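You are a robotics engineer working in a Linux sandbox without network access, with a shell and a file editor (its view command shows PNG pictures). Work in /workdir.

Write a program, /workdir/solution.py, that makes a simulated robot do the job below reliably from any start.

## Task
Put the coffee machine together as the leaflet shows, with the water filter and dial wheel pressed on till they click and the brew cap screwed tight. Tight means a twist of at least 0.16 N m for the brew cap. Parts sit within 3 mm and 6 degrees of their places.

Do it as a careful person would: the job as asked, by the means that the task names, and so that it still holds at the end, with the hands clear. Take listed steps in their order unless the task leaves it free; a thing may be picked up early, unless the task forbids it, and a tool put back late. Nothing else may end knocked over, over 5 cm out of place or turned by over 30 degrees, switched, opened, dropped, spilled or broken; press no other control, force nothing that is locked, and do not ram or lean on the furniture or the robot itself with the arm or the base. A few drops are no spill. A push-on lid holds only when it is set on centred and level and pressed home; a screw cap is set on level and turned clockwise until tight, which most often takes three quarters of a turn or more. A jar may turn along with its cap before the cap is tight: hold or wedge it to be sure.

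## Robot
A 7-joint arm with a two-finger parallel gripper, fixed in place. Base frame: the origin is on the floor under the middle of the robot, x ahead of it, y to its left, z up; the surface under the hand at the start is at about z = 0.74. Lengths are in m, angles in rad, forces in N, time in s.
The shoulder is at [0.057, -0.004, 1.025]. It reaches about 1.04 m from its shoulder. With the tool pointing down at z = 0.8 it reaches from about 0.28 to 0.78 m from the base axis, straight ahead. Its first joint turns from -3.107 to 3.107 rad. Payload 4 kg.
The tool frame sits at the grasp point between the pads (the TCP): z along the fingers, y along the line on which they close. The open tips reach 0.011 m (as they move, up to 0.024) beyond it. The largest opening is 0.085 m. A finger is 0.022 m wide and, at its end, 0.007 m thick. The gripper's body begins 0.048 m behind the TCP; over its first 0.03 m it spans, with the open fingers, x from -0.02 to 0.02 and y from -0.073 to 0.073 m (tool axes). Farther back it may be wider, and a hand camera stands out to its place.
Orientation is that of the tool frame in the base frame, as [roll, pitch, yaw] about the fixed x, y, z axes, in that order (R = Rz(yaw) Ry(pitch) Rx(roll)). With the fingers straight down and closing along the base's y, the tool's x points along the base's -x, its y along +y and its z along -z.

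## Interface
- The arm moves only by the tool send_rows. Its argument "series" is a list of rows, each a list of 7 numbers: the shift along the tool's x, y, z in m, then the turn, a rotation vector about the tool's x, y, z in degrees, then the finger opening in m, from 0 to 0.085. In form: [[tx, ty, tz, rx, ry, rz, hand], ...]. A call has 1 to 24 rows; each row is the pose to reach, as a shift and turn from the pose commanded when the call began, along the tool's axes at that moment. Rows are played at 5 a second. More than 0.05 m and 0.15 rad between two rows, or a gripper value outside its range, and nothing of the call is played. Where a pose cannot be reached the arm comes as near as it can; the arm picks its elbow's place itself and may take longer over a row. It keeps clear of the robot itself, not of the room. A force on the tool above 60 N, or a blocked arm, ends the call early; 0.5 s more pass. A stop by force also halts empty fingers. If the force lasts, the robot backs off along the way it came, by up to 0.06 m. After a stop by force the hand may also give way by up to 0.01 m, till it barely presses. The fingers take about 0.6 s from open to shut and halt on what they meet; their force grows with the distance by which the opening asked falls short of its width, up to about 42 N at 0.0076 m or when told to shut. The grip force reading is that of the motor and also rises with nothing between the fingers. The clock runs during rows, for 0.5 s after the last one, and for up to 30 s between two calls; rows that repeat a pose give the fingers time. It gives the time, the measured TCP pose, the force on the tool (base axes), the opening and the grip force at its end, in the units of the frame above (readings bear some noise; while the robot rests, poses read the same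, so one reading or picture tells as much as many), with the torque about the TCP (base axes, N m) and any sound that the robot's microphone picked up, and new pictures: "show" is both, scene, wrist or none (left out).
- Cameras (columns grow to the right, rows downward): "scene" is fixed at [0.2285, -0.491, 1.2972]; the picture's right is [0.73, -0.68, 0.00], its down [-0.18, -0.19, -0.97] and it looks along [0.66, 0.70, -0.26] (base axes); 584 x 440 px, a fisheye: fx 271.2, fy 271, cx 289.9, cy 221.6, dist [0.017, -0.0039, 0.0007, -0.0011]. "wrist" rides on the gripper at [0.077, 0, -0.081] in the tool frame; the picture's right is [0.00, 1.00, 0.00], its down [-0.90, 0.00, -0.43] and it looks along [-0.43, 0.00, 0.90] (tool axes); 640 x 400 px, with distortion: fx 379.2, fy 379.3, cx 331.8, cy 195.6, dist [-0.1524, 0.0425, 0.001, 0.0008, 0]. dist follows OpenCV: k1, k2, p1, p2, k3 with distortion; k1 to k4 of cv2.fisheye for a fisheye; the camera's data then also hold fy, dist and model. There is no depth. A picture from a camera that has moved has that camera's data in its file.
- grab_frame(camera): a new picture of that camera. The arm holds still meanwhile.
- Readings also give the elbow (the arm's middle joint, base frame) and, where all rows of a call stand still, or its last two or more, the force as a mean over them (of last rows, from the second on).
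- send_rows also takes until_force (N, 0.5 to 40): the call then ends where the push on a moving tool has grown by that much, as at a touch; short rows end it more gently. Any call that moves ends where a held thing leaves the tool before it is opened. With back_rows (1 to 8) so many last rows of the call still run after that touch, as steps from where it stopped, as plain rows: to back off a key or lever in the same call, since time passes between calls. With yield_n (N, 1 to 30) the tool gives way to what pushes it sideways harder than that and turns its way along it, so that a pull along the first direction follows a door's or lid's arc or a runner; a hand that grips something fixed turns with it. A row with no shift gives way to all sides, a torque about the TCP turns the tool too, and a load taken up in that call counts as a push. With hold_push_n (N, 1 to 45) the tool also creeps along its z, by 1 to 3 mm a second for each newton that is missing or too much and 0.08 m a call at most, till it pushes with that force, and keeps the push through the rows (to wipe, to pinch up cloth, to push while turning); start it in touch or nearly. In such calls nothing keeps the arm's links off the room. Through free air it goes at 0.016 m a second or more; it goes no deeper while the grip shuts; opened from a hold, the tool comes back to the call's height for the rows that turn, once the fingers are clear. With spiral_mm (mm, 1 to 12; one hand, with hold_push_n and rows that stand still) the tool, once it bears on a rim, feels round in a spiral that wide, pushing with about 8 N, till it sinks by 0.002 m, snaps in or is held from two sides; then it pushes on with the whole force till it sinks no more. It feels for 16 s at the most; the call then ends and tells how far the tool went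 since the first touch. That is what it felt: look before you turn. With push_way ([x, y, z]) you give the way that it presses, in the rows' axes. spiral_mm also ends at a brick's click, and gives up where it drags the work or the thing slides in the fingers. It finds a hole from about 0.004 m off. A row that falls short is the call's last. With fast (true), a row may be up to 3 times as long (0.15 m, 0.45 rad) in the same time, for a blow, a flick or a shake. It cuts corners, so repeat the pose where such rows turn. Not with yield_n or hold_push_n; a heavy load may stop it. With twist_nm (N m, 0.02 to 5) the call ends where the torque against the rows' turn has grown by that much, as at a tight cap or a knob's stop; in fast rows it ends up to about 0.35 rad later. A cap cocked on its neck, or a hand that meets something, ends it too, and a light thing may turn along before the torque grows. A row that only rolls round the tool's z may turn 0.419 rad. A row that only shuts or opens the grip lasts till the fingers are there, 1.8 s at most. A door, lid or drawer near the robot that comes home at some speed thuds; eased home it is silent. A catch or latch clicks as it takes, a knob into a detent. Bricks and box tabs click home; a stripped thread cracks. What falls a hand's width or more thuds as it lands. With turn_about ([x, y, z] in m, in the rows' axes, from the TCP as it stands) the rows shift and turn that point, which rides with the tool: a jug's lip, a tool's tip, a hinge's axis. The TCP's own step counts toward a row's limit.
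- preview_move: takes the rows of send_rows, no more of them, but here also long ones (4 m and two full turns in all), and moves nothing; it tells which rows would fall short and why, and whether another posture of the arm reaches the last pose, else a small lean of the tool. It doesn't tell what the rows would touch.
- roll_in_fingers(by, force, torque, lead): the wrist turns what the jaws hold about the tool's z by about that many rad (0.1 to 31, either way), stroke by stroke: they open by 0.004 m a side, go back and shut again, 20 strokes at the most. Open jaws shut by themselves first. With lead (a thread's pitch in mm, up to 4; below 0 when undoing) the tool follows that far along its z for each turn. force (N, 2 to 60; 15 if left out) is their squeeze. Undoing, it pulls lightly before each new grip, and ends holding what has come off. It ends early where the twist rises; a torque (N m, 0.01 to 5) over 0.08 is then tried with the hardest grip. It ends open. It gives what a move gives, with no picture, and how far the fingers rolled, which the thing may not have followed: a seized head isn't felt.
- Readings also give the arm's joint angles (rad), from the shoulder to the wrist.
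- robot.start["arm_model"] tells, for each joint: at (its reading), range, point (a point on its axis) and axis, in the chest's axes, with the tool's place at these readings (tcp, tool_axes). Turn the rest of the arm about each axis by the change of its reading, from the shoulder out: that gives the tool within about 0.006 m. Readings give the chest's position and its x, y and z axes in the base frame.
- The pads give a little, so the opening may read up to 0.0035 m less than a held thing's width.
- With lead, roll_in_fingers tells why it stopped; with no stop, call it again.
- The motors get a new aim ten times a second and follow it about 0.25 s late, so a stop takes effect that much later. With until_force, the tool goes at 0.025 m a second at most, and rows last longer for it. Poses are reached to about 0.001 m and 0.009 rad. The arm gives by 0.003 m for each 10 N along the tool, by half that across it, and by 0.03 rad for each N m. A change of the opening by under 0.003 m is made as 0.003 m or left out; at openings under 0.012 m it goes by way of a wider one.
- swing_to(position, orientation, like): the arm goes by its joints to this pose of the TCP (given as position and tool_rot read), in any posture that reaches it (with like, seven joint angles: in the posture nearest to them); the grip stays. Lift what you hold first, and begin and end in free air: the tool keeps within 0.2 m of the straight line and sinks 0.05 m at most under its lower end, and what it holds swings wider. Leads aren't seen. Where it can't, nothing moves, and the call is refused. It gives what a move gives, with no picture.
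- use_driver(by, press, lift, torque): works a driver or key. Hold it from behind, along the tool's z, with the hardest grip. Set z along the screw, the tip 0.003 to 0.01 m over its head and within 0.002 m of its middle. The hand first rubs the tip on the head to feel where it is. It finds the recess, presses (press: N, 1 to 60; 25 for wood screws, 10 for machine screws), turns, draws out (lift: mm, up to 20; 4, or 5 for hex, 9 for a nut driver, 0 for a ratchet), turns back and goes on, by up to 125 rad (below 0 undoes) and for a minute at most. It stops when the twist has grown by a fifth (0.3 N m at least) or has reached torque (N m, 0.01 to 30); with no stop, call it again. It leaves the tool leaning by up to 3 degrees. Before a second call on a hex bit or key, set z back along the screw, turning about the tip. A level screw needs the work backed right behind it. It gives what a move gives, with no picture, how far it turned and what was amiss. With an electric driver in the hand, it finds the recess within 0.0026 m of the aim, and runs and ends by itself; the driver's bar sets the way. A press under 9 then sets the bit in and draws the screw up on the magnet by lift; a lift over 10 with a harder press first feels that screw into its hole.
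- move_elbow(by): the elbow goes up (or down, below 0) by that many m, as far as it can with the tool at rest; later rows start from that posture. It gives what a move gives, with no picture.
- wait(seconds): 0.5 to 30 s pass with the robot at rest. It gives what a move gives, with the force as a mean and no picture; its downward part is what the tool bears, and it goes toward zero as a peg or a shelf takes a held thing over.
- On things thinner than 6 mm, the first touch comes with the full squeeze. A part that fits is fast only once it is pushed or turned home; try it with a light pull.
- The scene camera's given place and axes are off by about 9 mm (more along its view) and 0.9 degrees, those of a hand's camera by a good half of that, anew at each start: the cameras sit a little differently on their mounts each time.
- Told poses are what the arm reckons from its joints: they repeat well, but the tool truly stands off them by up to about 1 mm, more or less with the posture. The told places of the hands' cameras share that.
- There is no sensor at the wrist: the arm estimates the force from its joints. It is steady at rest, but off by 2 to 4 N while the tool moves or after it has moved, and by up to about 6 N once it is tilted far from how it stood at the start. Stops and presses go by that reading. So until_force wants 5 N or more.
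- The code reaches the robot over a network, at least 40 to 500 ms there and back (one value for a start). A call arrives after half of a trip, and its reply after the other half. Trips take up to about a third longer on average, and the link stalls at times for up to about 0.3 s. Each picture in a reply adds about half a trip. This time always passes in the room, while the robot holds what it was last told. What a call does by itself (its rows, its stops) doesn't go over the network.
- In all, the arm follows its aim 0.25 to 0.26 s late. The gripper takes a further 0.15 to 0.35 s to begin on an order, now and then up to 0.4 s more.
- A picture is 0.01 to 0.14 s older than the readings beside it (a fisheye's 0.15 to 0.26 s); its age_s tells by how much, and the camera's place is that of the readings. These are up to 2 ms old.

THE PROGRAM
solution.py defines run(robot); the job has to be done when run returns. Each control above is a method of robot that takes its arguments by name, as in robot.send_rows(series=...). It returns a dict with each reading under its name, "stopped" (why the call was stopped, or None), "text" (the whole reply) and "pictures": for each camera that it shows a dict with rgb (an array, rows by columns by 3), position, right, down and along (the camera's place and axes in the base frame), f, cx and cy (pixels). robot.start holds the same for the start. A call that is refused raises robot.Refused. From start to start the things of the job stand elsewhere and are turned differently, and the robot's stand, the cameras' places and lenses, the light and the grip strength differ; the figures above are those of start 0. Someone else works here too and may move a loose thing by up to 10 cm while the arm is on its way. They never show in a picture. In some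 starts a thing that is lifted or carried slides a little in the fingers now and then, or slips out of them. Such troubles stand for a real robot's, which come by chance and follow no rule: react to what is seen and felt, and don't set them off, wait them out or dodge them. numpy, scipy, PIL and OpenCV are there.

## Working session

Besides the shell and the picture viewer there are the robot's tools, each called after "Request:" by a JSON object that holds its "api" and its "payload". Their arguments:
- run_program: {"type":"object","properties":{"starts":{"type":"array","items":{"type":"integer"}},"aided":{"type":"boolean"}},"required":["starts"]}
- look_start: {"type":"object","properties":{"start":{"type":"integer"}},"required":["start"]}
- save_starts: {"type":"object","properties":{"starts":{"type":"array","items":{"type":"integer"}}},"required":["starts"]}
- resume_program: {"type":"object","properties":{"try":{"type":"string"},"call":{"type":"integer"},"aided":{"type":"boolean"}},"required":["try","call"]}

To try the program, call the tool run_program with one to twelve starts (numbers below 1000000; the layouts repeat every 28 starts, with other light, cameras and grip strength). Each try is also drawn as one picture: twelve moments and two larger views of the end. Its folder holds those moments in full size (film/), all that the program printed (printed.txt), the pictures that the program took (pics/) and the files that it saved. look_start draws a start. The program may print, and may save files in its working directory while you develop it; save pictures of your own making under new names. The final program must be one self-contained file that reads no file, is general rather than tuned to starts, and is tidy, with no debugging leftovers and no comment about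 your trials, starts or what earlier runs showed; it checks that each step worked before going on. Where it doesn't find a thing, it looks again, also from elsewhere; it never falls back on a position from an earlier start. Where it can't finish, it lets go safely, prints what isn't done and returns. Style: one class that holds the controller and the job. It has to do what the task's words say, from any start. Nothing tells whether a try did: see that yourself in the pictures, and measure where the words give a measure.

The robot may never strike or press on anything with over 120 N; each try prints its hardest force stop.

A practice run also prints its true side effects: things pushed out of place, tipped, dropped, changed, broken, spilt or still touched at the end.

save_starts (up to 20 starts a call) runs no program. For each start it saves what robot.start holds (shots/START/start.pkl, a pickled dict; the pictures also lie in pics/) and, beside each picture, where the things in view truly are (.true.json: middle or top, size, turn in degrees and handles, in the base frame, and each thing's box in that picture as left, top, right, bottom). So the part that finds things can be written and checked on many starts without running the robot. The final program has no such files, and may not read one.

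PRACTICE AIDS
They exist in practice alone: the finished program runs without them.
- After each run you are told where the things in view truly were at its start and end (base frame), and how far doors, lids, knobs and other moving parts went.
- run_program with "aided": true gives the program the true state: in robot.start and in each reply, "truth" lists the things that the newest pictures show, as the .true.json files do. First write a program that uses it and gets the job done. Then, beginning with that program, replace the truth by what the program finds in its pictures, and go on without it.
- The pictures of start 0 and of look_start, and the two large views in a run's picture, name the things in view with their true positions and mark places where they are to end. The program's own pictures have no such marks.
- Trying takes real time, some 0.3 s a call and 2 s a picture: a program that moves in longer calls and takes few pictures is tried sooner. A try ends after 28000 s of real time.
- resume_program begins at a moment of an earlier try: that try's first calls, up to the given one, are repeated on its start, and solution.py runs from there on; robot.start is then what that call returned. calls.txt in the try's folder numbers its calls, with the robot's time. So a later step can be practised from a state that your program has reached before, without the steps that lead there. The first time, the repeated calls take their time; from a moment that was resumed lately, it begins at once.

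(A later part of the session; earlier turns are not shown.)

```bash
cd /workdir; cat src/30_vision.py src/40_arm.py
```

```text
# ---------------------------------------------------------------- pictures

COLOURS = {  # ranges of brightness, red - green and yellow - blue, as logarithms relative to the table
    "table": ((-0.6, 0.3), (-0.03, 0.04), (-0.05, 0.09)),
    "black": ((-4.0, -0.6), (-0.13, 0.05), (-0.3, 0.08)),
    "grey": ((-1.9, -0.2), (-0.14, 0.0), (-0.3, 0.0)),
    "steel": ((-0.7, 1.0), (-0.15, 0.02), (-0.32, 0.0)),
    "white": ((-0.3, 0.6), (-0.12, -0.02), (-0.26, -0.06)),
    "clear": ((-0.7, -0.05), (-0.3, -0.04), (-0.4, -0.05)),
    "blue": ((-1.2, 0.1), (-0.9, -0.18), (-1.2, -0.35)),
    "gold": ((-1.8, 0.6), (0.03, 0.4), (0.3, 2.0)),
    "purple": ((-1.6, 0.4), (0.08, 0.8), (-1.0, -0.12)),
    "red": ((-2.2, 0.1), (0.22, 1.8), (-0.1, 0.7)),
}
USUAL_TABLE = np.float32([4.75, 0.13, 0.31])


def likeness(colours, name):
    """One for colours in the range of that name, falling to zero outside it."""
    low, high = np.float32(COLOURS[name]).T
    beyond = np.maximum(np.maximum(low - colours, colours - high), 0) / np.float32([0.2, 0.025, 0.04])
    return np.exp(-(beyond ** 2).sum(-1))


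def table_colour(colours, guess):
    """The commonest colour near the guess."""
    colours = colours[::4, ::4].reshape(-1, 3)
    for width in (2, 1.5, 1, 1):
        near = norm((colours - guess) / (0.5, 0.04, 0.06), axis=1) < width
        if near.mean() > 0.04:
            guess = np.median(colours[near], 0)
    return guess


def project(view, points):
    """Pixels of points given in the camera's axes."""
    x, y = np.moveaxis(np.clip(points[..., :2] / np.maximum(points[..., 2:], MM), -1.5, 1.5), -1, 0)
    k1, k2, p1, p2, k3 = view.dist
    r = x * x + y * y
    gain = 1 + r * (k1 + r * (k2 + r * k3))
    bent = np.stack([x * gain + 2 * p1 * x * y + p2 * (r + 2 * x * x), y * gain + p1 * (r + 2 * y * y) + 2 * p2 * x * y], -1)
    return bent * view.focal + view.centre


def sample(image, pixels):
    """The image at these pixels ([row, column, 2] or a list of them); zero outside."""
    if pixels.ndim == 2:
        return sample(image, pixels[None])[0] if len(pixels) else image[0, :0]
    return cv2.remap(image, pixels.astype(np.float32), None, cv2.INTER_LINEAR)


def doubled(directions):
    """Directions with their angles doubled, so that opposite ones become the same."""
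    x, y = np.moveaxis(directions, -1, 0)
    return np.stack([x * x - y * y, 2 * x * y], -1)


def edge_field(tone, faint):
    """For each pixel the doubled normal of its edge; short where that is faint or as soft as a shadow."""
    x, y = cv2.Sobel(tone, -1, 1, 0, scale=1 / 8), cv2.Sobel(tone, -1, 0, 1, scale=1 / 8)
    xx, yy, xy = (cv2.transform(a * b, np.ones((1, 3))) for a, b in ((x, x), (y, y), (x, y)))
    slope = np.sqrt(xx + yy) + 1e-6
    weight = np.clip(2.5 - 2.2 * cv2.GaussianBlur(slope, (0, 0), 2) / slope, 0, 1) / (xx + yy + faint ** 2)
    return cv2.merge([(xx - yy) * weight, 2 * xy * weight])


def camera_pose(picture):
    return frame(picture["position"], Rotation.from_matrix(np.column_stack([picture[name] for name in ("right", "down", "along")])).as_matrix())


def view_from(picture, opening, camera):
    """A picture made ready for matching. The fingers are blanked out if their opening is given."""
    rgb = picture["rgb"].astype(np.float32)
    tone = cv2.GaussianBlur(np.log(rgb + 40), (0, 0), 0.6)
    colour = np.log(cv2.GaussianBlur(rgb, (0, 0), 1.2) + 6) @ OPPONENTS
    table = table_colour(colour, camera.table)
    tool = camera_pose(picture) @ inverse(camera.told)
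    view = Bag(picture=picture, opening=opening, tool=tool, from_base=inverse(tool @ camera.mount), table=table,
               colour=colour - np.float32([table[0], *camera.table[1:]]), tone=tone,
               faint=2 * float(np.median(norm(tone[:, 2:] - tone[:, :-2], axis=2))) + 0.01, dist=picture["dist"],
               focal=np.array([picture["f"], picture["fy"]]), centre=np.array([picture["cx"], picture["cy"]]),
               free=np.pad(np.ones((rgb.shape[0] - 10, rgb.shape[1] - 10), np.float32), 5))
    if opening is not None:
        for corners in project(view, apply(inverse(camera.mount), finger_faces(opening))):
            cv2.fillConvexPoly(view.free, corners.round().astype(np.int32), 0)
    view.free = cv2.erode(view.free, np.ones((5, 5)))
    view.edges = edge_field(tone, view.faint) * view.free[..., None]
    return view


def hidden(points, faces):
    """Which points lie behind one of the triangles, all in the camera's axes."""
    a, b, c = faces.transpose(1, 0, 2)
    planes = np.cross(a, b), np.cross(b, c), np.cross(c, a)
    volume = (a * planes[1]).sum(1)
    u, v, w = (np.float32(points) @ np.float32(plane.T * np.sign(volume)) for plane in planes)
    nearer = np.float32(1 - 0.8 * MM / norm(points, axis=1, keepdims=True))
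    return ((np.minimum(np.minimum(u, v), w) >= 0) & (np.float32(np.abs(volume)) < nearer * (u + v + w))).any(1)


def outlined(shape, eye):
    """Indices of the shape's edge points that are on a crease facing the eye or on its silhouette."""
    left, right = ((eye - shape.points) * np.stack([shape.left, shape.right])).sum(2) > 0
    return np.flatnonzero((left != right) | (shape.crease & left))


def in_sight(view, pose, points, faces):
    """Which points of a shape at this pose the view shows; faces are in the camera's axes."""
    points = apply(pose, points)
    shown = sample(view.free, project(view, points)) > 0.9
    if shown.any():
        rays, corners = points[shown, :2] / points[shown, 2:], faces[..., :2] / np.maximum(faces[..., 2:], MM)
        near = ((corners.max(1) > rays.min(0)) & (corners.min(1) < rays.max(0))).all(1)
        shown[shown] = ~hidden(points[shown], faces[near])
    return shown


def trace(shape, view, pose, cover):
    """The shape's edge points that the view shows, their pixels and their normals there."""
    chosen = outlined(shape, inverse(pose)[:3, 3])
    chosen = chosen[in_sight(view, pose, shape.points[chosen], np.concatenate([apply(pose, shape.faces), cover]))]
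    pixels = project(view, apply(pose, shape.points[chosen]))
    along = project(view, apply(pose, shape.points[chosen] + 0.1 * MM * shape.along[chosen])) - pixels
    return shape.points[chosen], pixels, unit(along)[:, ::-1] * (1, -1)


def nearest_edges(view, pixels, normals, reach):
    """How far along each normal the likeliest edge lies (in pixels), and how clear it is (0 to 1)."""
    steps = np.arange(-reach - 1.5, reach + 1.6, 0.5)
    across = pixels[:, None] + normals[:, None] * steps[:, None]
    profile = sum(sample(view.tone, across + normals[:, None, ::-1] * (aside, -aside)) for aside in np.linspace(-2.2, 2.2, 5)) / 5
    slope = norm(profile[:, 2:] - profile[:, :-2], axis=2)
    before, here, after, steps = slope[:, :-2], slope[:, 1:-1], slope[:, 2:], steps[2:-2]
    clear = ((here > before) & (here >= after)) * here ** 2 / (here ** 2 + view.faint ** 2) * sample(view.free, across[:, 2:-2])
    best = np.arange(len(pixels)), (clear * np.sqrt(here) * np.exp(-2 * (steps / reach) ** 2)).argmax(1)
    fraction = (before - after)[best] / np.minimum((before - 2 * here + after)[best], -1e-9)
    return steps[best[1]] + 0.25 * np.clip(fraction, -1, 1), clear[best]


def best_on_grid(traces, now):
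    """A coarse-to-fine search over the three parameters that move the edges most."""
    effect = np.sqrt(2 * np.mean(np.concatenate([t.across for t in traces]) ** 2, 0)) + 1e-3
    chosen = np.argsort(-effect)[:3]
    shift, span = np.zeros(len(now)), 2.5 * effect[chosen]
    while span.max() > 3:
        step = max(span.max() / 9, 1)
        grid = np.stack(np.meshgrid(*(np.arange(-n, n + 1) * step for n in np.round(span / step)), indexing="ij"), -1)
        shifts = np.tile(shift, (grid[..., 0].size, 1))
        shifts[:, chosen] += grid.reshape(len(shifts), -1) / effect[chosen]
        score, count = 0, 0
        for t in traces:
            some = slice(None, None, len(t.pixels) // 150 + 1)
            field = sample(cv2.GaussianBlur(t.view.edges, (0, 0), 0.5 * step),
                           t.pixels[some] + np.moveaxis(t.slope[some] @ shifts.T, -1, 0))
            score, count = score + field.reshape(len(shifts), -1) @ np.float32(doubled(t.normals[some]).ravel()), count + field.shape[1]
        shift = shifts[np.argmax(score / count * np.exp(-0.015 * ((now + shifts) ** 2).sum(1)))]
        span = np.minimum(span, 2 * step)
    return shift


def fit(shape, views, pose_in, spread, cover, reaches=(4, 2.5, 1.5)):
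    """The parameters (about zero, with this spread) that lay the shape's edges best on the pictures.

    pose_in(view, parameters) is the shape's pose in a camera's axes; cover(view) gives the faces before it.
    """
    units = np.diag(spread)[np.flatnonzero(spread)]
    now = np.zeros(len(units))
    for reach in (None, *reaches):
        traces = []
        for view in views:
            points, pixels, normals = trace(shape, view, pose_in(view, now @ units), cover(view))
            if len(points) > 8:
                slope = [project(view, apply(pose_in(view, now @ units + 0.01 * unit_step), points)) - pixels for unit_step in units]
                slope = 100 * np.stack(slope, -1)
                traces.append(Bag(view=view, pixels=pixels, normals=normals, slope=slope, across=(normals[..., None] * slope).sum(1)))
        if not traces:
            break
        if reach is None:
            now += best_on_grid(traces, now)
            continue
        offset, clear = np.concatenate([nearest_edges(t.view, t.pixels, t.normals, reach) for t in traces], 1)
        slope = np.concatenate([t.across for t in traces])
        shift = np.zeros(len(now))
        for _ in range(8):
            weight = 0.5 * clear / (1 + ((slope @ shift - offset) / (0.15 * reach + 0.1)) ** 2)
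            shift = np.linalg.solve(slope.T * weight @ slope + np.eye(len(now)), slope.T * weight @ offset - now)
        now += shift
    return now @ units


def judge(shape, views, pose_in, cover):
    """How well the pictures bear a pose out: by edges, by colours, and by how much steel outshines black."""
    edges, colours = [], [np.zeros((0, 3), np.float32) for _ in shape.spots]
    for view in views:
        pose, faces = pose_in(view), cover(view)
        _, pixels, normals = trace(shape, view, pose, faces)
        if len(pixels) > 8:
            fields = [sample(view.edges, pixels + aside * normals) for aside in (-1, 0, 1)]
            edges += list((fields * doubled(normals)).sum(2).max(0))
            faces = np.concatenate([apply(pose, shape.faces), faces])
            for k, (_, spots) in enumerate(shape.spots):
                spots = apply(pose, spots[in_sight(view, pose, spots, faces)])
                colours[k] = np.concatenate([colours[k], sample(view.colour, project(view, spots))])
    named = [(name, seen) for (name, _), seen in zip(shape.spots, colours)]
    weights = np.sqrt([len(seen) for seen in colours]) + 1e-9
    shares = [(likeness(seen, name).sum() + 0.5) / (len(seen) + 1) for name, seen in named]
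    edge, colour = sum(edges) / (len(edges) + 15), np.exp(weights @ np.log(shares) / weights.sum())
    steel, black = (dict(named).get(name, ()) for name in ("steel", "black"))
    contrast = steel[:, 0].mean() - black[:, 0].mean() if len(steel) and len(black) else 0
    return Bag(edge=edge, colour=colour, score=edge * colour, contrast=contrast, count=len(edges))


def warp(view, cells):
    """The pixels of a grid of points in the base frame."""
    size = np.array(cells.shape[1::-1])
    return cv2.resize(np.float32(project(view, apply(view.from_base, cv2.resize(cells, size // 4)))), size)


def table_cells(centre, half, step):
    ticks = step * np.arange(-2 * int(half / step / 2), 2 * int(half / step / 2))
    return np.stack(np.meshgrid(centre[0] + ticks, centre[1] + ticks, [TABLE]), -1)[:, :, 0]


def relief(views, centre, half, step=0.002):
    """How well the views agree on an edge over each cell of the table, by its level (4 mm each) and direction."""
    cells = table_cells(centre, half, step)

    @cache
    def field(level):
        total, weight = np.zeros((*cells.shape[:2], 2), np.float32), np.full(cells.shape[:2], 0.3, np.float32)
        for view in views:
            pixels = warp(view, cells + UP * 0.004 * level)
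            free = cv2.erode(sample(view.free, pixels), None)
            x, y, width, height = cv2.boundingRect(np.uint8(free > 0))
            if width:
                seen = np.s_[y:y + height, x:x + width]
                total[seen] += edge_field(sample(view.tone, pixels[seen]), view.faint) * cv2.merge([free[seen]] * 2)
                weight += free
        return [np.int8(np.round(120 * cv2.GaussianBlur(plane / weight, (0, 0), 0.6))) for plane in cv2.split(total)]

    @lru_cache(100)
    def response(level, direction):
        x, y = field(level)
        return cv2.addWeighted(x, np.cos(direction * np.pi / 5), y, np.sin(direction * np.pi / 5), 0)
    return Bag(cells=cells, step=step, response=response)


def candidates(ground, shape, rest, count):
    """The likeliest places of a shape that lies on the table in this way."""
    chosen = []
    for aside in ((0.15, 0.05), (-0.05, 0.15), (-0.15, -0.05), (0.05, -0.15)):
        above = inverse(frame((*aside, 0.45), (np.pi, 0, 0))) @ rest
        outer = outlined(shape, inverse(above)[:3, 3])
        chosen += list(outer[~hidden(apply(above, shape.points[outer]), apply(above, shape.faces))])
    chosen = np.sort(chosen)
    chosen = chosen[np.abs(shape.along[chosen] @ rest[2, :3]) < 0.7]
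    chosen = chosen[np.linspace(0, len(chosen) - 1, 120).astype(int)]
    points, along = apply(rest, shape.points[chosen]) / ground.step, shape.along[chosen] @ rest[:2, :3].T
    levels, slants = np.round(points[:, 2] * ground.step / 0.004), np.arctan2(along[:, 0], -along[:, 1])
    rim = int(norm(points[:, :2], axis=1).max()) + 2
    rows, columns = (size - 2 * rim for size in ground.cells.shape[:2])
    is_round = np.abs((unit(points[:, :2]) * along).sum(1)).max() < 0.3
    angles = np.linspace(0, 2 * np.pi, 1 if is_round else 2 * int(1.4 * rim), endpoint=False)
    best, turn = np.zeros((2, rows, columns), np.int16)
    for index, angle in enumerate(angles):
        offsets, score = np.round(apply(spin(angle), points)).astype(int) + rim, np.zeros_like(best)
        for (x, y, _), level, direction in zip(offsets, levels, np.round((slants + angle) * 10 / np.pi) % 10):
            score += ground.response(level, direction)[y:y + rows, x:x + columns]
        turn[score > best] = index
        np.maximum(best, score, out=best)
    peaks = np.argwhere((best == cv2.dilate(best, np.ones((9, 9)))) & (best > 7 * len(points)))
    peaks = peaks[np.argsort(-best[tuple(peaks.T)])[:count]]
    return [frame(ground.cells[y + rim, x + rim]) @ spin(angles[turn[y, x]]) @ rest for y, x in peaks]


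# ---------------------------------------------------------------- the arm

SWIVELS = np.array([0, -20, 20, -40, 40]) * DEG


def about_z(angles):
    c, s, zero = np.cos(angles), np.sin(angles), np.zeros_like(angles)
    return np.stack([c, -s, zero, s, c, zero, zero, zero, zero + 1], -1).reshape(*angles.shape, 3, 3)


def about_y(angles):
    return about_z(angles)[..., [1, 2, 0], :][..., [1, 2, 0]]


def arm_from(start):
    told = start["arm_model"]
    points = np.array(told["point"] + [told["tcp"]])
    upper, fore, hand = norm(np.diff(points[[1, 3, 5, 7]], axis=0), axis=1)
    limits = np.array(told["range"])
    limits[3, 0] = 0.09  # the elbow stays a little bent
    return Bag(shoulder=np.array(start["chest position"]) + (*points[0, :2], points[1, 2]),
               upper=upper, fore=fore, hand=hand, limits=limits)


def tool_at(arm, q):
    """The tool's pose at these joint angles, to about a centimetre."""
    pose = frame(arm.shoulder)
    for roll, bend, length in ((q[0], q[1], arm.upper), (-q[2], q[3], arm.fore), (-q[4], q[5], arm.hand)):
        pose = pose @ spin(roll) @ frame(rotation=(0, bend, 0)) @ frame(UP * length)
    return pose @ spin(np.pi - q[6])


def postures(arm, poses):
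    """Joint angles for each pose and each swivel of the elbow: [..., swivel, joint]."""
    rotation = poses[..., None, :3, :3]
    wrist = poses[..., None, :3, 3] - arm.hand * rotation[..., 2] - arm.shoulder
    reach = norm(wrist, axis=-1, keepdims=True)
    out = wrist / reach
    above = unit(UP - out * out[..., 2:])
    aside = above * np.cos(SWIVELS)[:, None] + np.cross(out, above) * np.sin(SWIVELS)[:, None]
    rise = np.arccos(np.clip((arm.upper ** 2 + reach ** 2 - arm.fore ** 2) / (2 * arm.upper * reach), -1, 1))
    upper = out * np.cos(rise) + aside * np.sin(rise)
    ahead = np.where((upper[..., :2] * out[..., :2]).sum(-1) < 0, -1.0, 1.0)
    q1 = np.arctan2(ahead * upper[..., 1], ahead * upper[..., 0])
    q2 = ahead * np.arccos(np.clip(upper[..., 2], -1, 1))
    axes = about_z(q1) @ about_y(q2)
    fore = (unit(wrist - arm.upper * upper)[..., None, :] @ axes)[..., 0, :]
    q3 = -np.arctan2(fore[..., 1], fore[..., 0])
    q4 = np.arccos(np.clip(fore[..., 2], -1, 1))
    rest = (axes @ about_z(-q3) @ about_y(q4)).swapaxes(-1, -2) @ rotation * (-1, -1, 1)
    q5 = -np.arctan2(rest[..., 1, 2], rest[..., 0, 2])
    q6 = np.arccos(np.clip(rest[..., 2, 2], -1, 1))
    q7 = -np.arctan2(rest[..., 2, 1], -rest[..., 2, 0])
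    return np.stack([q1, q2, q3, q4, q5, q6, q7], -1)


def strain(arm, paths):
    """How awkward each path [..., pose] is at each swivel; infinite where the arm cannot follow it."""
    q = postures(arm, paths)
    room = np.minimum(q - arm.limits[:, 0], arm.limits[:, 1] - q)
    room[..., 5] = np.minimum(room[..., 5], q[..., 5])
    tight = (np.maximum(0, 1 - room / (0.4, 0.4, 0.4, 0.55, 0.4, 0.4, 0.4)) ** 2) @ (1, 1, 1, 3, 1, 1, 1)
    cost = tight.max(-2) + 0.6 * np.abs(SWIVELS)
    jump = np.abs(np.diff(q, axis=-3, prepend=q[..., :1, :, :])).max((-1, -3))
    return np.where((room.min((-1, -3)) < 0.06) | (jump > 2), np.inf, cost)


def within_reach(arm, pose):
    """The pose, drawn level toward the shoulder or away from it as far as the arm needs."""
    wrist = pose[:3, 3] - arm.hand * pose[:3, 2] - arm.shoulder
    spans = np.sqrt(np.maximum(np.array([0.28, 0.724]) ** 2 - wrist[2] ** 2, 0.01))
    level = norm(wrist[:2])
    return shifted(pose, (*wrist[:2] * (np.clip(level, *spans) / level - 1), 0))
```

```bash
cd /workdir; sed -n 1,300p src/50_job.py
```

```text
# ---------------------------------------------------------------- the job

SIGHT = 18 * DEG  # between the fingers and a line of sight that passes them freely
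SWEEP = 18 * DEG  # between the pictures of a survey
ON_TABLE = np.array([1, 1, 0, 0, 0, 20.0])  # how a thing on the table may be off, for each metre of doubt
ANYHOW = np.array([1, 1, 1, 20, 20, 20.0])  # the same for a thing that may be raised or tilted
SLIDE = np.array([4 * MM, 0.7 * MM, 5 * DEG])  # how a load may move between the pads: down, across and tilting
TIGHT = 0.3  # N m, well over what the cap needs
GIVE = 0.0003  # of the arm along the tool, for each newton
FLOORS = np.array([0, 16, 47, 126, 135]) * MM  # the table, the machine's base, the grid, the lid and the top
NO_FACES = np.zeros((0, 3, 3))


def no_cover(_):
    return NO_FACES


def is_seen(found):
    return found.edge > 0.25 and found.score > 0.18


def best_borne_out(fits):
    """Of like poses, the one that explains the most edges: one that only lacks some of them fits well, too."""
    merits = [found.prior * found.edge * (found.colour + 0.7 * np.clip(found.contrast, -0.6, 0.6)) for found in fits]
    return fits[np.argmax([found.count * (merit - 0.45 * max(merits)) for found, merit in zip(fits, merits)])]


class Trouble(Exception):
    """A step did not work."""


class CoffeeMachineBuilder:
    def __init__(self, robot):
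        self.robot = robot
        self.arm = arm_from(robot.start)
        self.held = None
        self.fast = False  # the part in work has clicked or is tight
        self.lost = None  # where it was last known, if it has gone astray
        self.misses = []  # where it seemed to lie but could not be taken
        self.take(robot.start)
        self.opening = OPEN
        told = inverse(self.tool) @ camera_pose(robot.start["pictures"]["wrist"])
        self.camera = Bag(told=told, mount=told, table=USUAL_TABLE)
        self.machine = None
        self.machine_doubtful = False
        self.ground = None
        self.places = {}
        self.seated = []
        self.failures = Counter()

    # ------------------------------------------------------------ moving

    def take(self, reply):
        """Note a reply's readings. Returns whether the call was stopped."""
        self.tool = frame(reply["position"], Rotation.from_euler("xyz", reply["tool_rot"]).as_matrix())
        self.joints, self.width = np.array(reply["joint angles"]), reply["width"]
        self.force, self.moment = np.array(reply["force"]), np.array(reply["moment"])
        self.fast |= any(sound in reply.get("heard", "") for sound in ("snap", "click"))
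        if self.held and ("left the tool" in str(reply["stopped"]) or self.width < max(self.held.width - 6 * MM, 0.4 * self.held.width)):
            self.places.pop(self.held.part.name)
            self.lost, self.held = self.tool @ self.held.pose, None
            raise Trouble("it slipped out of the fingers")
        return bool(reply["stopped"])

    def rows_to(self, poses):
        steps = inverse(self.tool) @ np.array(poses)
        return [[*step[:3, 3].tolist(), *(rotation_of(step) / DEG).tolist(), self.opening] for step in steps]

    def follow(self, poses, **guards):
        """Pass through the poses and come to rest. Returns whether the tool was stopped on the way."""
        poses = [*poses, poses[-1]]
        for first in range(0, len(poses), 24):
            if self.take(self.robot.send_rows(series=self.rows_to(poses[first:first + 24]), **guards)):
                return True
        return False

    def move(self, *goals, step=0.02, **guards):
        poses = [self.tool]
        for goal in goals:
            poses += line(poses[-1], goal, step)
        if self.follow(poses[1:], **guards):
            raise Trouble("the hand met something")

    def settle(self, goal):
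        """Take out what the arm is off by after a move."""
        for _ in range(3):
            if norm((self.tool - goal)[:3, 3]) > 0.55 * MM or norm(rotation_of(inverse(goal) @ self.tool)) > 0.4 * DEG:
                self.move(goal, goal)

    def set_fingers(self, opening):
        self.opening = float(opening)
        self.take(self.robot.send_rows(series=[[0, 0, 0, 0, 0, 0, self.opening]] * 3))

    def open_hand(self):
        """Open the fingers wide, as soon as there is room for that."""
        tools = [shifted(self.tool, UP * height) for height in np.arange(0, 0.15, 0.02)]
        tool = next((tool for tool in tools if self.clearance([tool], hand_points(OPEN)) > 4 * MM), tools[-1])
        if tool is not tools[0]:
            self.move(within_reach(self.arm, tool))
        if self.opening < OPEN:
            self.set_fingers(OPEN)

    def load_points(self):
        return apply(self.held.pose, self.held.part.shape.skin) if self.held else np.zeros((0, 3))

    def rise(self, pose, load):
        """Poses from this one up to where hand and load pass over everything."""
        tallest = max([0.145] + [apply(pose, shape.skin)[:, 2].max() - TABLE for shape, pose in self.things()])
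        height = TABLE + tallest + 0.04 + norm(load, axis=1).max(initial=0.04) - pose[2, 3]
        heights = np.linspace(0, height, int(height / 0.03) + 2)[1:] if height > 0 else ()
        return [within_reach(self.arm, shifted(pose, UP * z)) for z in heights] or [pose]

    def low_road(self, goal, joints, points):
        """Poses along the joints' own way to the goal, no higher than is needed to pass over what stands there."""
        tops = np.zeros_like(self.ground.hill)
        for shape, pose in self.things():
            for solid in shape.solids:
                corners = apply(pose @ solid.pose, solid.half * list(product((-1, 1), repeat=3))) - self.ground.cells[0, 0]
                hull = cv2.convexHull(np.int32(np.round(corners[:, :2] / 0.005)))
                tops = np.maximum(tops, cv2.fillConvexPoly(np.zeros_like(tops), hull, corners[:, 2].max()))
        tops = np.maximum(self.ground.hill, cv2.dilate(tops, cv2.getStructuringElement(cv2.MORPH_ELLIPSE, (11, 11))))
        count = int(np.abs(joints - self.joints) @ (20, 15, 5, 15, 3, 5, 3)) + 3
        poses = [self.tool, *(tool_at(self.arm, q) for q in np.linspace(self.joints, joints, count)[1:-1]), goal]
        needs = [(self.on_ground(tops, apply(pose, points)) - points @ pose[2, :3]).max() + TABLE + 0.025 for pose in poses]
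        needs[0], needs[-1] = max(needs[0], self.tool[2, 3]), max(needs[-1], goal[2, 3])
        needs = np.max([needs, [needs[0], *needs[:-1]], [*needs[1:], needs[-1]]], 0)
        heights = np.minimum(np.maximum.accumulate(needs), np.maximum.accumulate(needs[::-1])[::-1])
        return [within_reach(self.arm, shifted(pose, UP * (z - pose[2, 3]))) for pose, z in zip(poses, heights)] + [goal]

    def can_follow(self, poses):
        some = [poses[k] for k in np.unique(np.linspace(0, len(poses) - 1, 24).astype(int))]
        try:
            return "would fall short" not in self.robot.preview_move(series=self.rows_to(some))
        except self.robot.Refused:
            return False

    def go(self, goal, onward=()):
        """Travel to a pose in free air, in a posture from which the arm can follow the onward poses."""
        load = self.load_points()
        swivel = strain(self.arm, np.array([goal, *onward])).argmin()
        joints, points = postures(self.arm, goal)[swivel], np.concatenate([hand_points(round(self.width, 3)), load])
        if np.abs(joints - self.joints).max() < 0.6 and self.clearance(line(self.tool, goal), points) > 0.012:
            return self.move(goal)
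        if self.held:
            road = self.low_road(goal, joints, points)
            if self.can_follow([*road, *onward]):
                return self.move(*road)
        way_up, way_down = self.rise(self.tool, load), self.rise(goal, load)[::-1]
        if way_up[-1] is not self.tool:
            self.move(*way_up, step=0.035)
        start = postures(self.arm, self.tool)[0]
        pieces = int(abs(self.bearing(goal[:3, 3]) - self.bearing(self.tool[:3, 3])) / 1.1) + 1
        for like in np.linspace(start, joints, pieces + 1)[1:-1]:
            self.swing(self.rise(tool_at(self.arm, like), load)[-1], like, swivel)
        self.swing(way_down[0], joints, swivel)
        if way_down[0] is not goal:
            self.move(*way_down[1:], goal, step=0.035)

    def swing(self, goal, like, swivel):
        """Go by the joints to the goal, or as near to it as their limits allow in this posture."""
        wanted = like + wrapped(postures(self.arm, goal)[swivel] - like)
        joints = np.clip(wanted, self.arm.limits[:, 0] + 0.05, self.arm.limits[:, 1] - 0.05)
        if (joints != wanted).any():
            goal = tool_at(self.arm, joints)
        try:
            reply = self.robot.swing_to(position=goal[:3, 3].tolist(), like=joints.tolist(),
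                                        orientation=Rotation.from_matrix(goal[:3, :3]).as_euler("xyz").tolist())
        except self.robot.Refused:
            via = [tool_at(self.arm, q) for q in np.linspace(self.joints, joints, 6)[1:-1]]
            return self.move(*via, goal, step=0.035)
        if self.take(reply):
            raise Trouble("the hand met something")

    # ------------------------------------------------------------ what stands where

    def things(self, but=None):
        """Shape and pose of all that is known and not in the hand."""
        poses = {**self.places, **{part.name: self.machine @ part.seat for part in self.seated}}
        known = [(part.shape, poses[part.name]) for part in PARTS
                 if part.name in poses and part is not but and not (self.held and part is self.held.part)]
        return known + ([(MACHINE, self.machine)] if self.machine is not None else [])

    def clearance(self, tools, points, but=None):
        """How near the points on the tool come to anything, at any of these poses."""
        points = np.concatenate([apply(tool, points) for tool in tools])
        gap = points[:, 2].min() - TABLE
        for shape, pose in self.things(but):
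            for solid in shape.solids:
                near = points[norm(points - (pose @ solid.pose)[:3, 3], axis=1) < norm(solid.half) + 0.03]
                gap = distance(solid, pose, near).min(initial=gap)
        return gap

    def cover(self, but=None, machine=True):
        """A function that gives the faces which may hide something in a view."""
        faces = [apply(pose, shape.faces) for shape, pose in self.things(but) if machine or shape is not MACHINE]
        faces = np.concatenate([NO_FACES, *faces])
        if self.held and self.held.part is not but:
            load = apply(inverse(self.camera.mount) @ self.held.pose, self.held.part.shape.faces)
            return lambda view: np.concatenate([apply(view.from_base, faces), load])
        return lambda view: apply(view.from_base, faces)

    def map_table(self, views):
        """Mark where the table is bare or bears known things. Far-off rest is taken for a steep hill."""
        cells = table_cells(self.arm.shoulder + (0.3, 0, 0), 1.0, 0.005)
        bare = sum(sample((likeness(view.colour, "table") - 0.4) * view.free, warp(view, cells)) for view in views) > 0.1
        bare |= distance(MACHINE.solids[0], self.machine, cells.reshape(-1, 3)).reshape(bare.shape) < 0.02
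        bare = cv2.morphologyEx(np.uint8(bare), cv2.MORPH_OPEN, np.ones((4, 4)))
        table = cv2.morphologyEx(bare, cv2.MORPH_CLOSE, cv2.getStructuringElement(cv2.MORPH_ELLIPSE, (29, 29)))
        inside, outside = (0.005 * cv2.distanceTransform(mask, cv2.DIST_L2, 5) for mask in (table, 1 - table))
        far = norm((cells - self.arm.shoulder)[..., :2], axis=2) > 0.6
        self.ground = Bag(cells=cells, inside=inside, hill=np.minimum(1.6 * outside, 0.28) * far)

    def on_ground(self, layer, points):
        return sample(layer, (points[:, :2] - self.ground.cells[0, 0, :2]) / 0.005)

    # ------------------------------------------------------------ seeing

    def picture(self):
        return view_from(self.robot.grab_frame(camera="wrist")["pictures"]["wrist"], self.width, self.camera)

    def bearing(self, point):
        return np.arctan2(*(point - self.arm.shoulder)[1::-1])

    def look(self, target, heading, slant, span, either_side=False):
        """A picture of the target from that far off, with the camera slanted toward the heading."""
        aim = self.camera.mount[:3, 3] + span * np.array([-np.sin(SIGHT), 0, np.cos(SIGHT)])
        points, options = np.concatenate([hand_points(OPEN), self.load_points()]), []
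        for side, turn, less in product((0, 180)[:1 + either_side], (0, 25, -25, 50, -50), (0, 10, 25, 45)):
            tool = pointing_down(heading + (side + turn) * DEG, slant - SIGHT - less * DEG)
            wanted = shifted(tool, target - tool[:3, :3] @ aim)
            tool = within_reach(self.arm, wanted)
            cost = abs(turn) / 60 + less / (12 if either_side else 25) + (25 if either_side else 8) * norm(tool - wanted) / span
            options.append((cost + min(strain(self.arm, tool[None]).min(), 30) / 3, tool))
        least, best = np.inf, None
        for cost, tool in sorted(options, key=lambda option: option[0]):
            for _ in range(20):
                if cost < least and (self.clearance([tool], points) < 0.03 or self.hills([tool]).dip > 0):
                    cost, tool = cost + 0.3, within_reach(self.arm, shifted(tool, UP * 0.015))
            if cost < least:
                cost += 80 * self.hills([tool]).height
            if either_side and cost < least:
                eye = apply(tool, self.camera.mount[:3, 3])
                cost += 3 * (self.clearance([np.eye(4)], np.linspace(eye, target + 0.06 * unit(eye - target), 25)) < 0.01)
            if cost < least:
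                least, best = cost, tool
        self.go(best)
        return self.picture()

    def hills(self, tools):
        """How high the hills are under the hand, where there may be a wall, and how deep it dips into them."""
        points = np.concatenate([apply(tool, hand_points(OPEN)[::3]) for tool in tools])
        heights = self.on_ground(self.ground.hill, points) if self.ground else np.zeros(1)
        return Bag(height=heights.max(), dip=max(0, (heights + TABLE - points[:, 2]).max()))

    def overhead(self, bearing, radius):
        target = (*(self.arm.shoulder[:2] + radius * np.array([np.cos(bearing), np.sin(bearing)])), TABLE)
        return self.look(np.array(target), bearing + np.pi / 2, 0, 0.47)

    def find_machine(self):
        """Look to ever wider sides for the red body, and take pictures from all round it."""
        first = self.bearing(self.tool[:3, 3])
        for side in (0, -1, 1, -2, 2, -3, 3):
            view = self.overhead(first + side * 1.5 * SWEEP, 0.55)
            cells = table_cells(view.tool[:2, 3], 0.4, 0.005) + UP * 0.135
            red = sample(likeness(view.colour, "red") * view.free, warp(view, cells)) > 0.6
            red = cv2.erode(np.uint8(red), np.ones((7, 7))) > 0
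            if red.sum() < 10:
                continue
            target = np.median(cells[red], 0) - UP * 0.135
            bearing = self.bearing(target)
            views = [self.look(target, bearing + heading, 0, 0.47) for heading in (np.pi / 2, np.pi / 4)]
            for pose in candidates(relief(views, target, 0.32, 0.004), MACHINE, np.eye(4), 1):
                self.machine = pose
                views += [self.look(pose[:3, 3] + UP * 0.05, bearing + heading * DEG, slant * DEG, 0.36)
                          for heading, slant in ((140, 35), (80, 8), (15, 30), (-35, 5), (-85, 35), (-140, 10))]
                if self.calibrate(views):
                    return
        raise Trouble("the machine was not found")

    def calibrate(self, views):
        """Fit the machine's place and the camera's mount together; the finger pads then pin down the mount's shift."""
        camera = self.camera
        camera.table = np.median([view.table for view in views], 0)
        whole = [view_from(view.picture, None, camera) for view in views]
        pivot, slack, reaches = camera.mount[:3, 3], (4, 4, 7, 11, 11, 11), (12, 8, 6, 4, 3)
        for _ in range(3):
            machine, mount = self.machine, camera.mount
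            x = fit(MACHINE_HULL, views, lambda view, x: inverse(view.tool @ nudged(mount, x[6:], pivot)) @ nudged(machine, x, machine[:3, 3]),
                    np.array([*reaches[0] * 0.4 * ON_TABLE, *slack]) * MM, no_cover, reaches)
            self.machine, mount = nudged(machine, x, machine[:3, 3]), nudged(mount, x[6:], pivot)
            camera.mount = shifted(mount, fit(PADS, whole, lambda _, x: inverse(shifted(mount, x)), np.full(3, 1.5 * MM), no_cover))
            pivot, slack, reaches = PADS.points.mean(0), (0, 0, 0, 6, 6, 6), (4, 3, 2, 2)
            views = [view_from(view.picture, view.opening, camera) for view in views]
        return judge(MACHINE, views, lambda view: view.from_base @ self.machine, no_cover).score > 0.3

    def refit(self, shape, pose, views, spread, cover):
        """The pose that suits the views best near this one, and how well it does."""
        pivot = apply(pose, shape.points.mean(0))
        x = fit(shape, views, lambda view, x: view.from_base @ nudged(pose, x, pivot), spread, cover)
        pose = nudged(pose, x, pivot)
```

```bash
cd /workdir; sed -n 300,560p src/50_job.py
```

```text
        pose = nudged(pose, x, pivot)
        return Bag(pose=pose, **vars(judge(shape, views, lambda view: view.from_base @ pose, cover)))

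    def weigh(self, part, pose, views, spread, prior):
        """Refit a loose part, and rank the fit by how likely such a pose is."""
        middle = apply(pose, part.middle)
        views = [view for view in views if norm(apply(view.from_base, middle)[:2]) < apply(view.from_base, middle)[2]]
        found = self.refit(part.shape, pose, views, spread, self.cover(part))
        found.part, found.middle = part, apply(found.pose, part.middle)
        found.prior = prior * 0.8 ** sum(norm(apply(miss, part.middle) - found.middle) < 0.02
                                         and miss[:3, 2] @ found.pose[:3, 2] > 0.7 for miss in self.misses)
        found.rank = found.prior * found.score
        return found

    def fit_flat(self, part, pose, views, doubt, prior=1.0):
        """The best fit of a part that lies flat, trying both ways round where its ends differ."""
        ends = (0, np.pi) if part.turns == 1 or flips_of(pose) == 1 else (0,)
        poses = [nudged(pose, np.array([0, 0, 0, 0, 0, end]), apply(pose, part.middle)) for end in ends]
        fits = [self.weigh(part, pose, views, doubt * ON_TABLE, prior * share) for pose, share in zip(poses, (1, 0.92))]
        return best_borne_out(fits)

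    def fit_askew(self, part, pose, views, prior):
        """Fits of a part that may lean on something near this pose."""
        fits = []
        for x, y in ((0, 0), (1, 0), (-1, 0), (0, 1), (0, -1)):
            leaning = nudged(pose, np.array([0, 0, 0, x, y, 0]) * 14 * DEG, apply(pose, part.middle))
            for doubt in (7 * MM, 3 * MM):
                found = self.weigh(part, leaning, views, doubt * ANYHOW, 0.88 * prior)
                leaning = found.pose
            lowest = apply(leaning, part.shape.skin)[:, 2].min()
            if lowest > TABLE - 3 * MM and self.clearance([leaning], part.shape.skin, part) < 5 * MM:
                fits.append(found)
        return fits

    def is_vacant(self, part, pose):
        """Whether the part could lie there: on the table or on something, and not within another thing."""
        skin = apply(pose, part.shape.skin)
        foot = np.array([[*apply(pose, part.middle)[:2], skin[:, 2].min()]])
        if self.on_ground(self.ground.inside, foot)[0] < 4 * MM or self.clearance([np.eye(4)], foot, part) > 3 * MM:
            return False
        return all(distance(solid, other, skin).min() > -(solid.wall / 3 or 3 * MM)
                   for shape, other in self.things(part) for solid in shape.solids)

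    def suspects(self, parts, ground, views, floors):
        """Where these parts seem to lie flat at one of these heights over the table, the likeliest first."""
        found = [self.fit_flat(part, pose, views, 3 * MM, rest.prior * (0.92 if floor else 1))
                 for part in parts for rest in part.rests if rest.prior == 1 or self.lost is not None
                 for floor in floors for pose in candidates(ground, part.shape, shifted(rest.pose, UP * floor), 8)
                 if self.is_vacant(part, pose)]
        return sorted(found, key=lambda found: -found.rank)

    def sweep(self, radius):
        """Pictures of the table to both sides of the machine, and their relief."""
        middle = self.bearing(self.machine[:3, 3])
        views = [self.overhead(middle + side * SWEEP, radius) for side in np.arange(-3.5, 4)]
        return views, relief(views, self.arm.shoulder + apply(spin(middle), np.array([0.4, 0, 0])), 0.72)

    def survey(self):
        """Map the table and find the parts on it."""
        views, ground = self.sweep(0.55)
        self.map_table(views)
        for found in self.suspects(PARTS, ground, views, FLOORS[:1]):
            if is_seen(found) and found.part.name not in self.places and self.is_vacant(found.part, found.pose):
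                self.places[found.part.name] = found.pose

    def seek(self, part, ground, views, floors, guesses):
        """The likeliest fit, if any, of a part that has gone astray and may lie anyhow."""
        fits = self.suspects([part], ground, views, floors)
        for pose, prior in [(pose, 1) for pose in guesses] + [(found.pose, found.prior) for found in fits[:4]]:
            fits += self.fit_askew(part, pose, views, prior)
        seat = self.machine @ part.seat
        if any(norm((seat - pose)[:2, 3]) < 0.1 for pose in guesses):
            fits += [self.weigh(part, seat, views, MM * ANYHOW, 1), *self.fit_askew(part, seat, views, 1)]
        fits = [found for found in fits if is_seen(found)]
        if not fits:
            return None
        best = max(fits, key=lambda found: found.rank / (1 + norm(found.middle[:2] - self.lost[:2, 3])))
        return best_borne_out([found for found in fits if norm(found.middle - best.middle) < 0.03])

    def search_near(self, part, slant):
        """Look for a part from three sides, around and under the place where it was last known."""
        landing = self.lost
        while self.clearance([landing], part.shape.skin, part) > 3 * MM:
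            landing = shifted(landing, -UP * 3 * MM)
        target = apply(landing, part.middle)
        views = [self.look(target, self.bearing(target) + heading * DEG, slant, 0.42) for heading in (80, 0, -80)]
        return self.seek(part, relief(views, target, 0.3), views, FLOORS, [landing])

    def inspect(self, part, pose):
        """Measure a part near this pose from its side and from above, and note it. Returns whether it is there."""
        self.places[part.name] = pose
        target, bearing = apply(pose, part.middle), self.bearing(pose[:3, 3])
        side = np.arctan2(pose[1, 0], pose[0, 0]) if part.turns and not flips_of(pose) % 2 else bearing + np.pi / 2
        views = [self.look(target, side, 45 * DEG, 0.28, either_side=True)]
        side = wrapped(np.arctan2(self.tool[1, 0], self.tool[0, 0]) - bearing)
        views.append(self.look(target, bearing + side / 2, 0, 0.3))
        if self.lost is None:
            found = self.fit_flat(part, pose, views, 4 * MM)
        else:
            views.append(self.look(target, bearing + side - np.sign(side) * np.pi / 2, 35 * DEG, 0.28, True))
            found = self.seek(part, relief(views, target, 0.12), views, FLOORS, [pose])
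        del self.places[part.name]
        if found and is_seen(found):
            self.places[part.name] = found.pose
        return part.name in self.places

    def locate(self, part):
        """Measure a loose part afresh, searching ever wider if it is not where it was. Returns whether it is found."""
        last = self.places.get(part.name)
        if last is not None and self.inspect(part, last):
            return True
        if self.lost is None:
            self.lost = self.machine if last is None else last
        for slant, radius in ((8, None), (None, 0.55), (35, None), (None, 0.64), (None, 0.44)):
            if slant:
                found = self.search_near(part, slant * DEG)
            else:
                views, ground = self.sweep(radius)
                found = self.seek(part, ground, views, FLOORS[:1], [])
            if found and self.inspect(part, found.pose):
                return True
            if found:
                self.misses.append(found.pose)
        return False

    def is_in_seat(self, part):
        """Whether the part lies in its seat, if perhaps not yet all the way."""
        off = inverse(self.machine @ part.seat) @ self.places[part.name]
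        shift, back = apply(off, part.middle) - part.middle, unit(part.way[-2] - part.way[-1])
        turn = np.arccos(np.clip(min(off[2, 2], off[0, 0] if part.turns == 1 else 1), -1, 1))
        most = {"push": 0.07, "screw": 0.014}.get(part.finish, 0.008)
        return norm(np.cross(shift, back)) < 6 * MM and shift @ back < most and turn < 12 * DEG

    def see_load(self, view, pose, spread):
        """The held part's pose in the fingers as this picture has it near the given one, and how well its edges fit."""
        shape, to_camera, faces = self.held.part.shape, inverse(self.camera.mount), self.cover(self.held.part)(view)
        down, pads = unit(-view.tool[2, :3] * (1, 0, 1)), UP * (fingertip(self.width) - 8 * MM)

        def slid(x):
            return nudged(pose, np.array([*(x[0] * down + x[1] * np.cross((0, 1, 0), down)), 0, x[2], 0]), pads)
        seen = slid(fit(shape, [view], lambda _, x: to_camera @ slid(x), spread, lambda _: faces))
        return Bag(pose=seen, edge=judge(shape, [view], lambda _: to_camera @ seen, lambda _: faces).edge)

    def has_slid(self, view):
        """Note how the held part sits in the fingers now. Returns whether that is far from how it was taken."""
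        held = self.held
        still, moved = (self.see_load(view, held.seen, share * SLIDE) for share in (0.08, 1))
        if moved.edge > still.edge + 0.08:
            held.pose, held.seen = moved.pose @ inverse(held.seen) @ held.pose, moved.pose
        change, pads = held.pose @ inverse(held.taken), UP * (fingertip(self.width) - 8 * MM)
        return norm(apply(change, pads) - pads) > 2.4 * MM or norm(rotation_of(change)) > 2.5 * DEG

    def see_machine(self, view):
        """How the machine stands off its known place in this picture, which takes in the arm's own error there."""
        for doubt in (2 * MM, 7 * MM):
            spread = np.array([doubt, doubt, 0.7 * MM, 0.002, 0.002, 4 * doubt])
            found = self.refit(MACHINE, self.machine, [view], spread, self.cover(machine=False))
            if found.edge > 0.35:
                break
        if found.edge < 0.2:
            self.machine_doubtful = True
            raise Trouble("the machine is not where it was")
        offset = found.pose @ inverse(self.machine)
        if norm(apply(offset, apply(self.machine, MACHINE.skin)) - apply(self.machine, MACHINE.skin), axis=1).max() > 4 * MM:
            self.machine_doubtful = True
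        return offset

    def remeasure_machine(self):
        """Find the machine anew near its last place, with all that is seated on it."""
        target, bearing = self.machine[:3, 3], self.bearing(self.machine[:3, 3])
        views = [self.look(target, bearing + heading * DEG, 12 * DEG, 0.47) for heading in (80, 0, -80)]
        poses = [self.machine, *candidates(relief(views, target, 0.32, 0.004), MACHINE, np.eye(4), 2)]
        fits = [self.refit(MACHINE, pose, views, 4 * MM * ON_TABLE, self.cover(machine=False)) for pose in poses]
        self.machine, self.machine_doubtful = max(fits, key=lambda found: found.edge).pose, False

    # ------------------------------------------------------------ planning

    def backed(self, tool, by=0.05):
        return tool @ frame(-UP * by)

    def site(self, part, grasps, poses, way, wide=False):
        """A function that rates a grasp for handling the part at the best of these poses, and lower bounds for it."""
        tools = np.array(poses)[None] @ np.array([grasp.pose for grasp in grasps])[:, None]
        tilt = np.arccos(np.clip(-tools[..., 2, 2], -1, 1))
        ends = shifted(tools[tilt < 62 * DEG], way[-1])
        paths = np.stack([shifted(ends, offset - way[-1]) for offset in way] + [self.backed(ends, 0.025), self.backed(ends)], 1)
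        bounds = np.full(tilt.shape, np.inf)
        bounds[tilt < 62 * DEG] = strain(self.arm, paths).min(-1) if len(ends) else 0
        bounds += 1.2 * (tilt / (45 * DEG)) ** 2

        def rate(index):
            grasp, best = grasps[index], Bag(cost=np.inf)
            load = apply(inverse(grasp.pose), part.shape.skin)
            for k in np.argsort(bounds[index]):
                if bounds[index, k] >= best.cost:
                    break
                path = [shifted(tools[index, k], offset) for offset in way]
                parting = [path[-1], self.backed(path[-1], 0.025), self.backed(path[-1])]
                opening = grasp.wide if wide else min(OPEN, grasp.width + 0.007)
                gap = min(self.clearance(path, hand_points(grasp.width), part), self.clearance(parting, hand_points(opening), part))
                if gap > 0.8 * MM:
                    above = self.clearance(self.rise(path[0], load), np.concatenate([hand_points(grasp.width)[::4], load]), part)
                    cost = bounds[index, k] + 2.5 * np.exp(-gap / 0.004) + 3 * np.exp(-above / 0.004) + 60 * self.hills(path).dip
                    if above > 0 and cost < best.cost:
                        best = Bag(cost=cost, pose=poses[k], way=way)
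            return best
        return Bag(rate=cache(rate), bounds=bounds.min(1))

    def free_spot(self, part):
        """A bare place on the table within easy reach."""
        cells = self.ground.cells[::3, ::3].reshape(-1, 3)
        room = self.ground.inside[::3, ::3].ravel()
        for shape, pose in self.things(part):
            for solid in shape.solids:
                room = np.minimum(room, distance(solid, pose, cells + UP * 0.01))
        out = norm((cells - self.arm.shoulder)[:, :2], axis=1)
        away = norm(cells - self.places[part.name][:3, 3], axis=1)
        return cells[np.argmax(np.minimum(room, 0.11) - 0.5 * np.maximum(np.abs(out - 0.5) - 0.08, 0) - 0.04 * away)]

    def stage(self, part, grasps, rest, spot):
        """A site on the table. A part that is laid down there has its top turned no farther from the arm than its foot."""
        poses = [frame(spot) @ spin(angle * DEG) @ rest.pose @ twin
                 for angle in range(0, 360, 20) for twin in (part.twins[::3] if rest.flips == 1 else part.twins[:1])]
        poses = [pose for pose in poses if pose[:2, 2] @ unit((spot - self.arm.shoulder)[:2]) < 0.2]
        return self.site(part, grasps, poses, np.array(down(0.02, 0)), wide=True)

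    def plan(self, part, shifts=((0, 0, 0),)):
        """The best grasp, with where to take the part: to its seat, or else to a better start on the table.

        A part that lies askew is first moved to the open. So is one that is too cramped for a true grasp,
        which is taken a little off its middle.
        """
        pose = self.places[part.name]
        poses = [shifted(pose @ twin, shift) for shift in shifts for twin in part.twins]
        source = self.site(part, part.grasps, poses, np.array(down(0.03, 0)), wide=True)
        seat = self.site(part, part.grasps, self.machine @ part.seat @ part.twins, part.way @ self.machine[:3, :3].T)
        if part.finish == "screw":
            seat.bounds[[grasp.pose[2, 2] > -np.cos(6 * DEG) for grasp in part.grasps]] = np.inf
        if len(shifts) > 1 or 0.07 < norm(pose[:2, 2]) < 0.997:
            seat.bounds[:] = np.inf
        costs = [grasp.cost + 0.4 * self.failures[id(grasp)] for grasp in part.grasps]
        flips, spot = flips_of(pose), self.free_spot(part)
        targets = [(0, seat)] + [((2 if flips else 4) + 3 * rest.flips + 5 * (0 < flips == rest.flips), self.stage(part, part.grasps, rest, spot))
                                 for rest in part.rests if rest.flips <= flips]
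        options = [(extra + cost + target.bounds[index], index, target) for extra, target in targets for index, cost in enumerate(costs)]
        best = Bag(cost=np.inf)
        for bound, index, target in sorted(options, key=lambda option: option[0] + source.bounds[option[1]]):
            if bound + source.bounds[index] >= best.cost:
                break
            if bound + source.rate(index).cost < best.cost:
                cost = bound - target.bounds[index] + source.rate(index).cost + target.rate(index).cost
                if cost < best.cost:
                    best = Bag(cost=cost, grasp=part.grasps[index], source=source.rate(index), target=target.rate(index), direct=target is seat)
        if best.cost == np.inf and len(shifts) == 1:
            return self.plan(part, outline(0, 6 * MM)[::4])
        if best.cost == np.inf:
            self.misses.append(pose)
            raise Trouble("no grasp is free")
        return best
```

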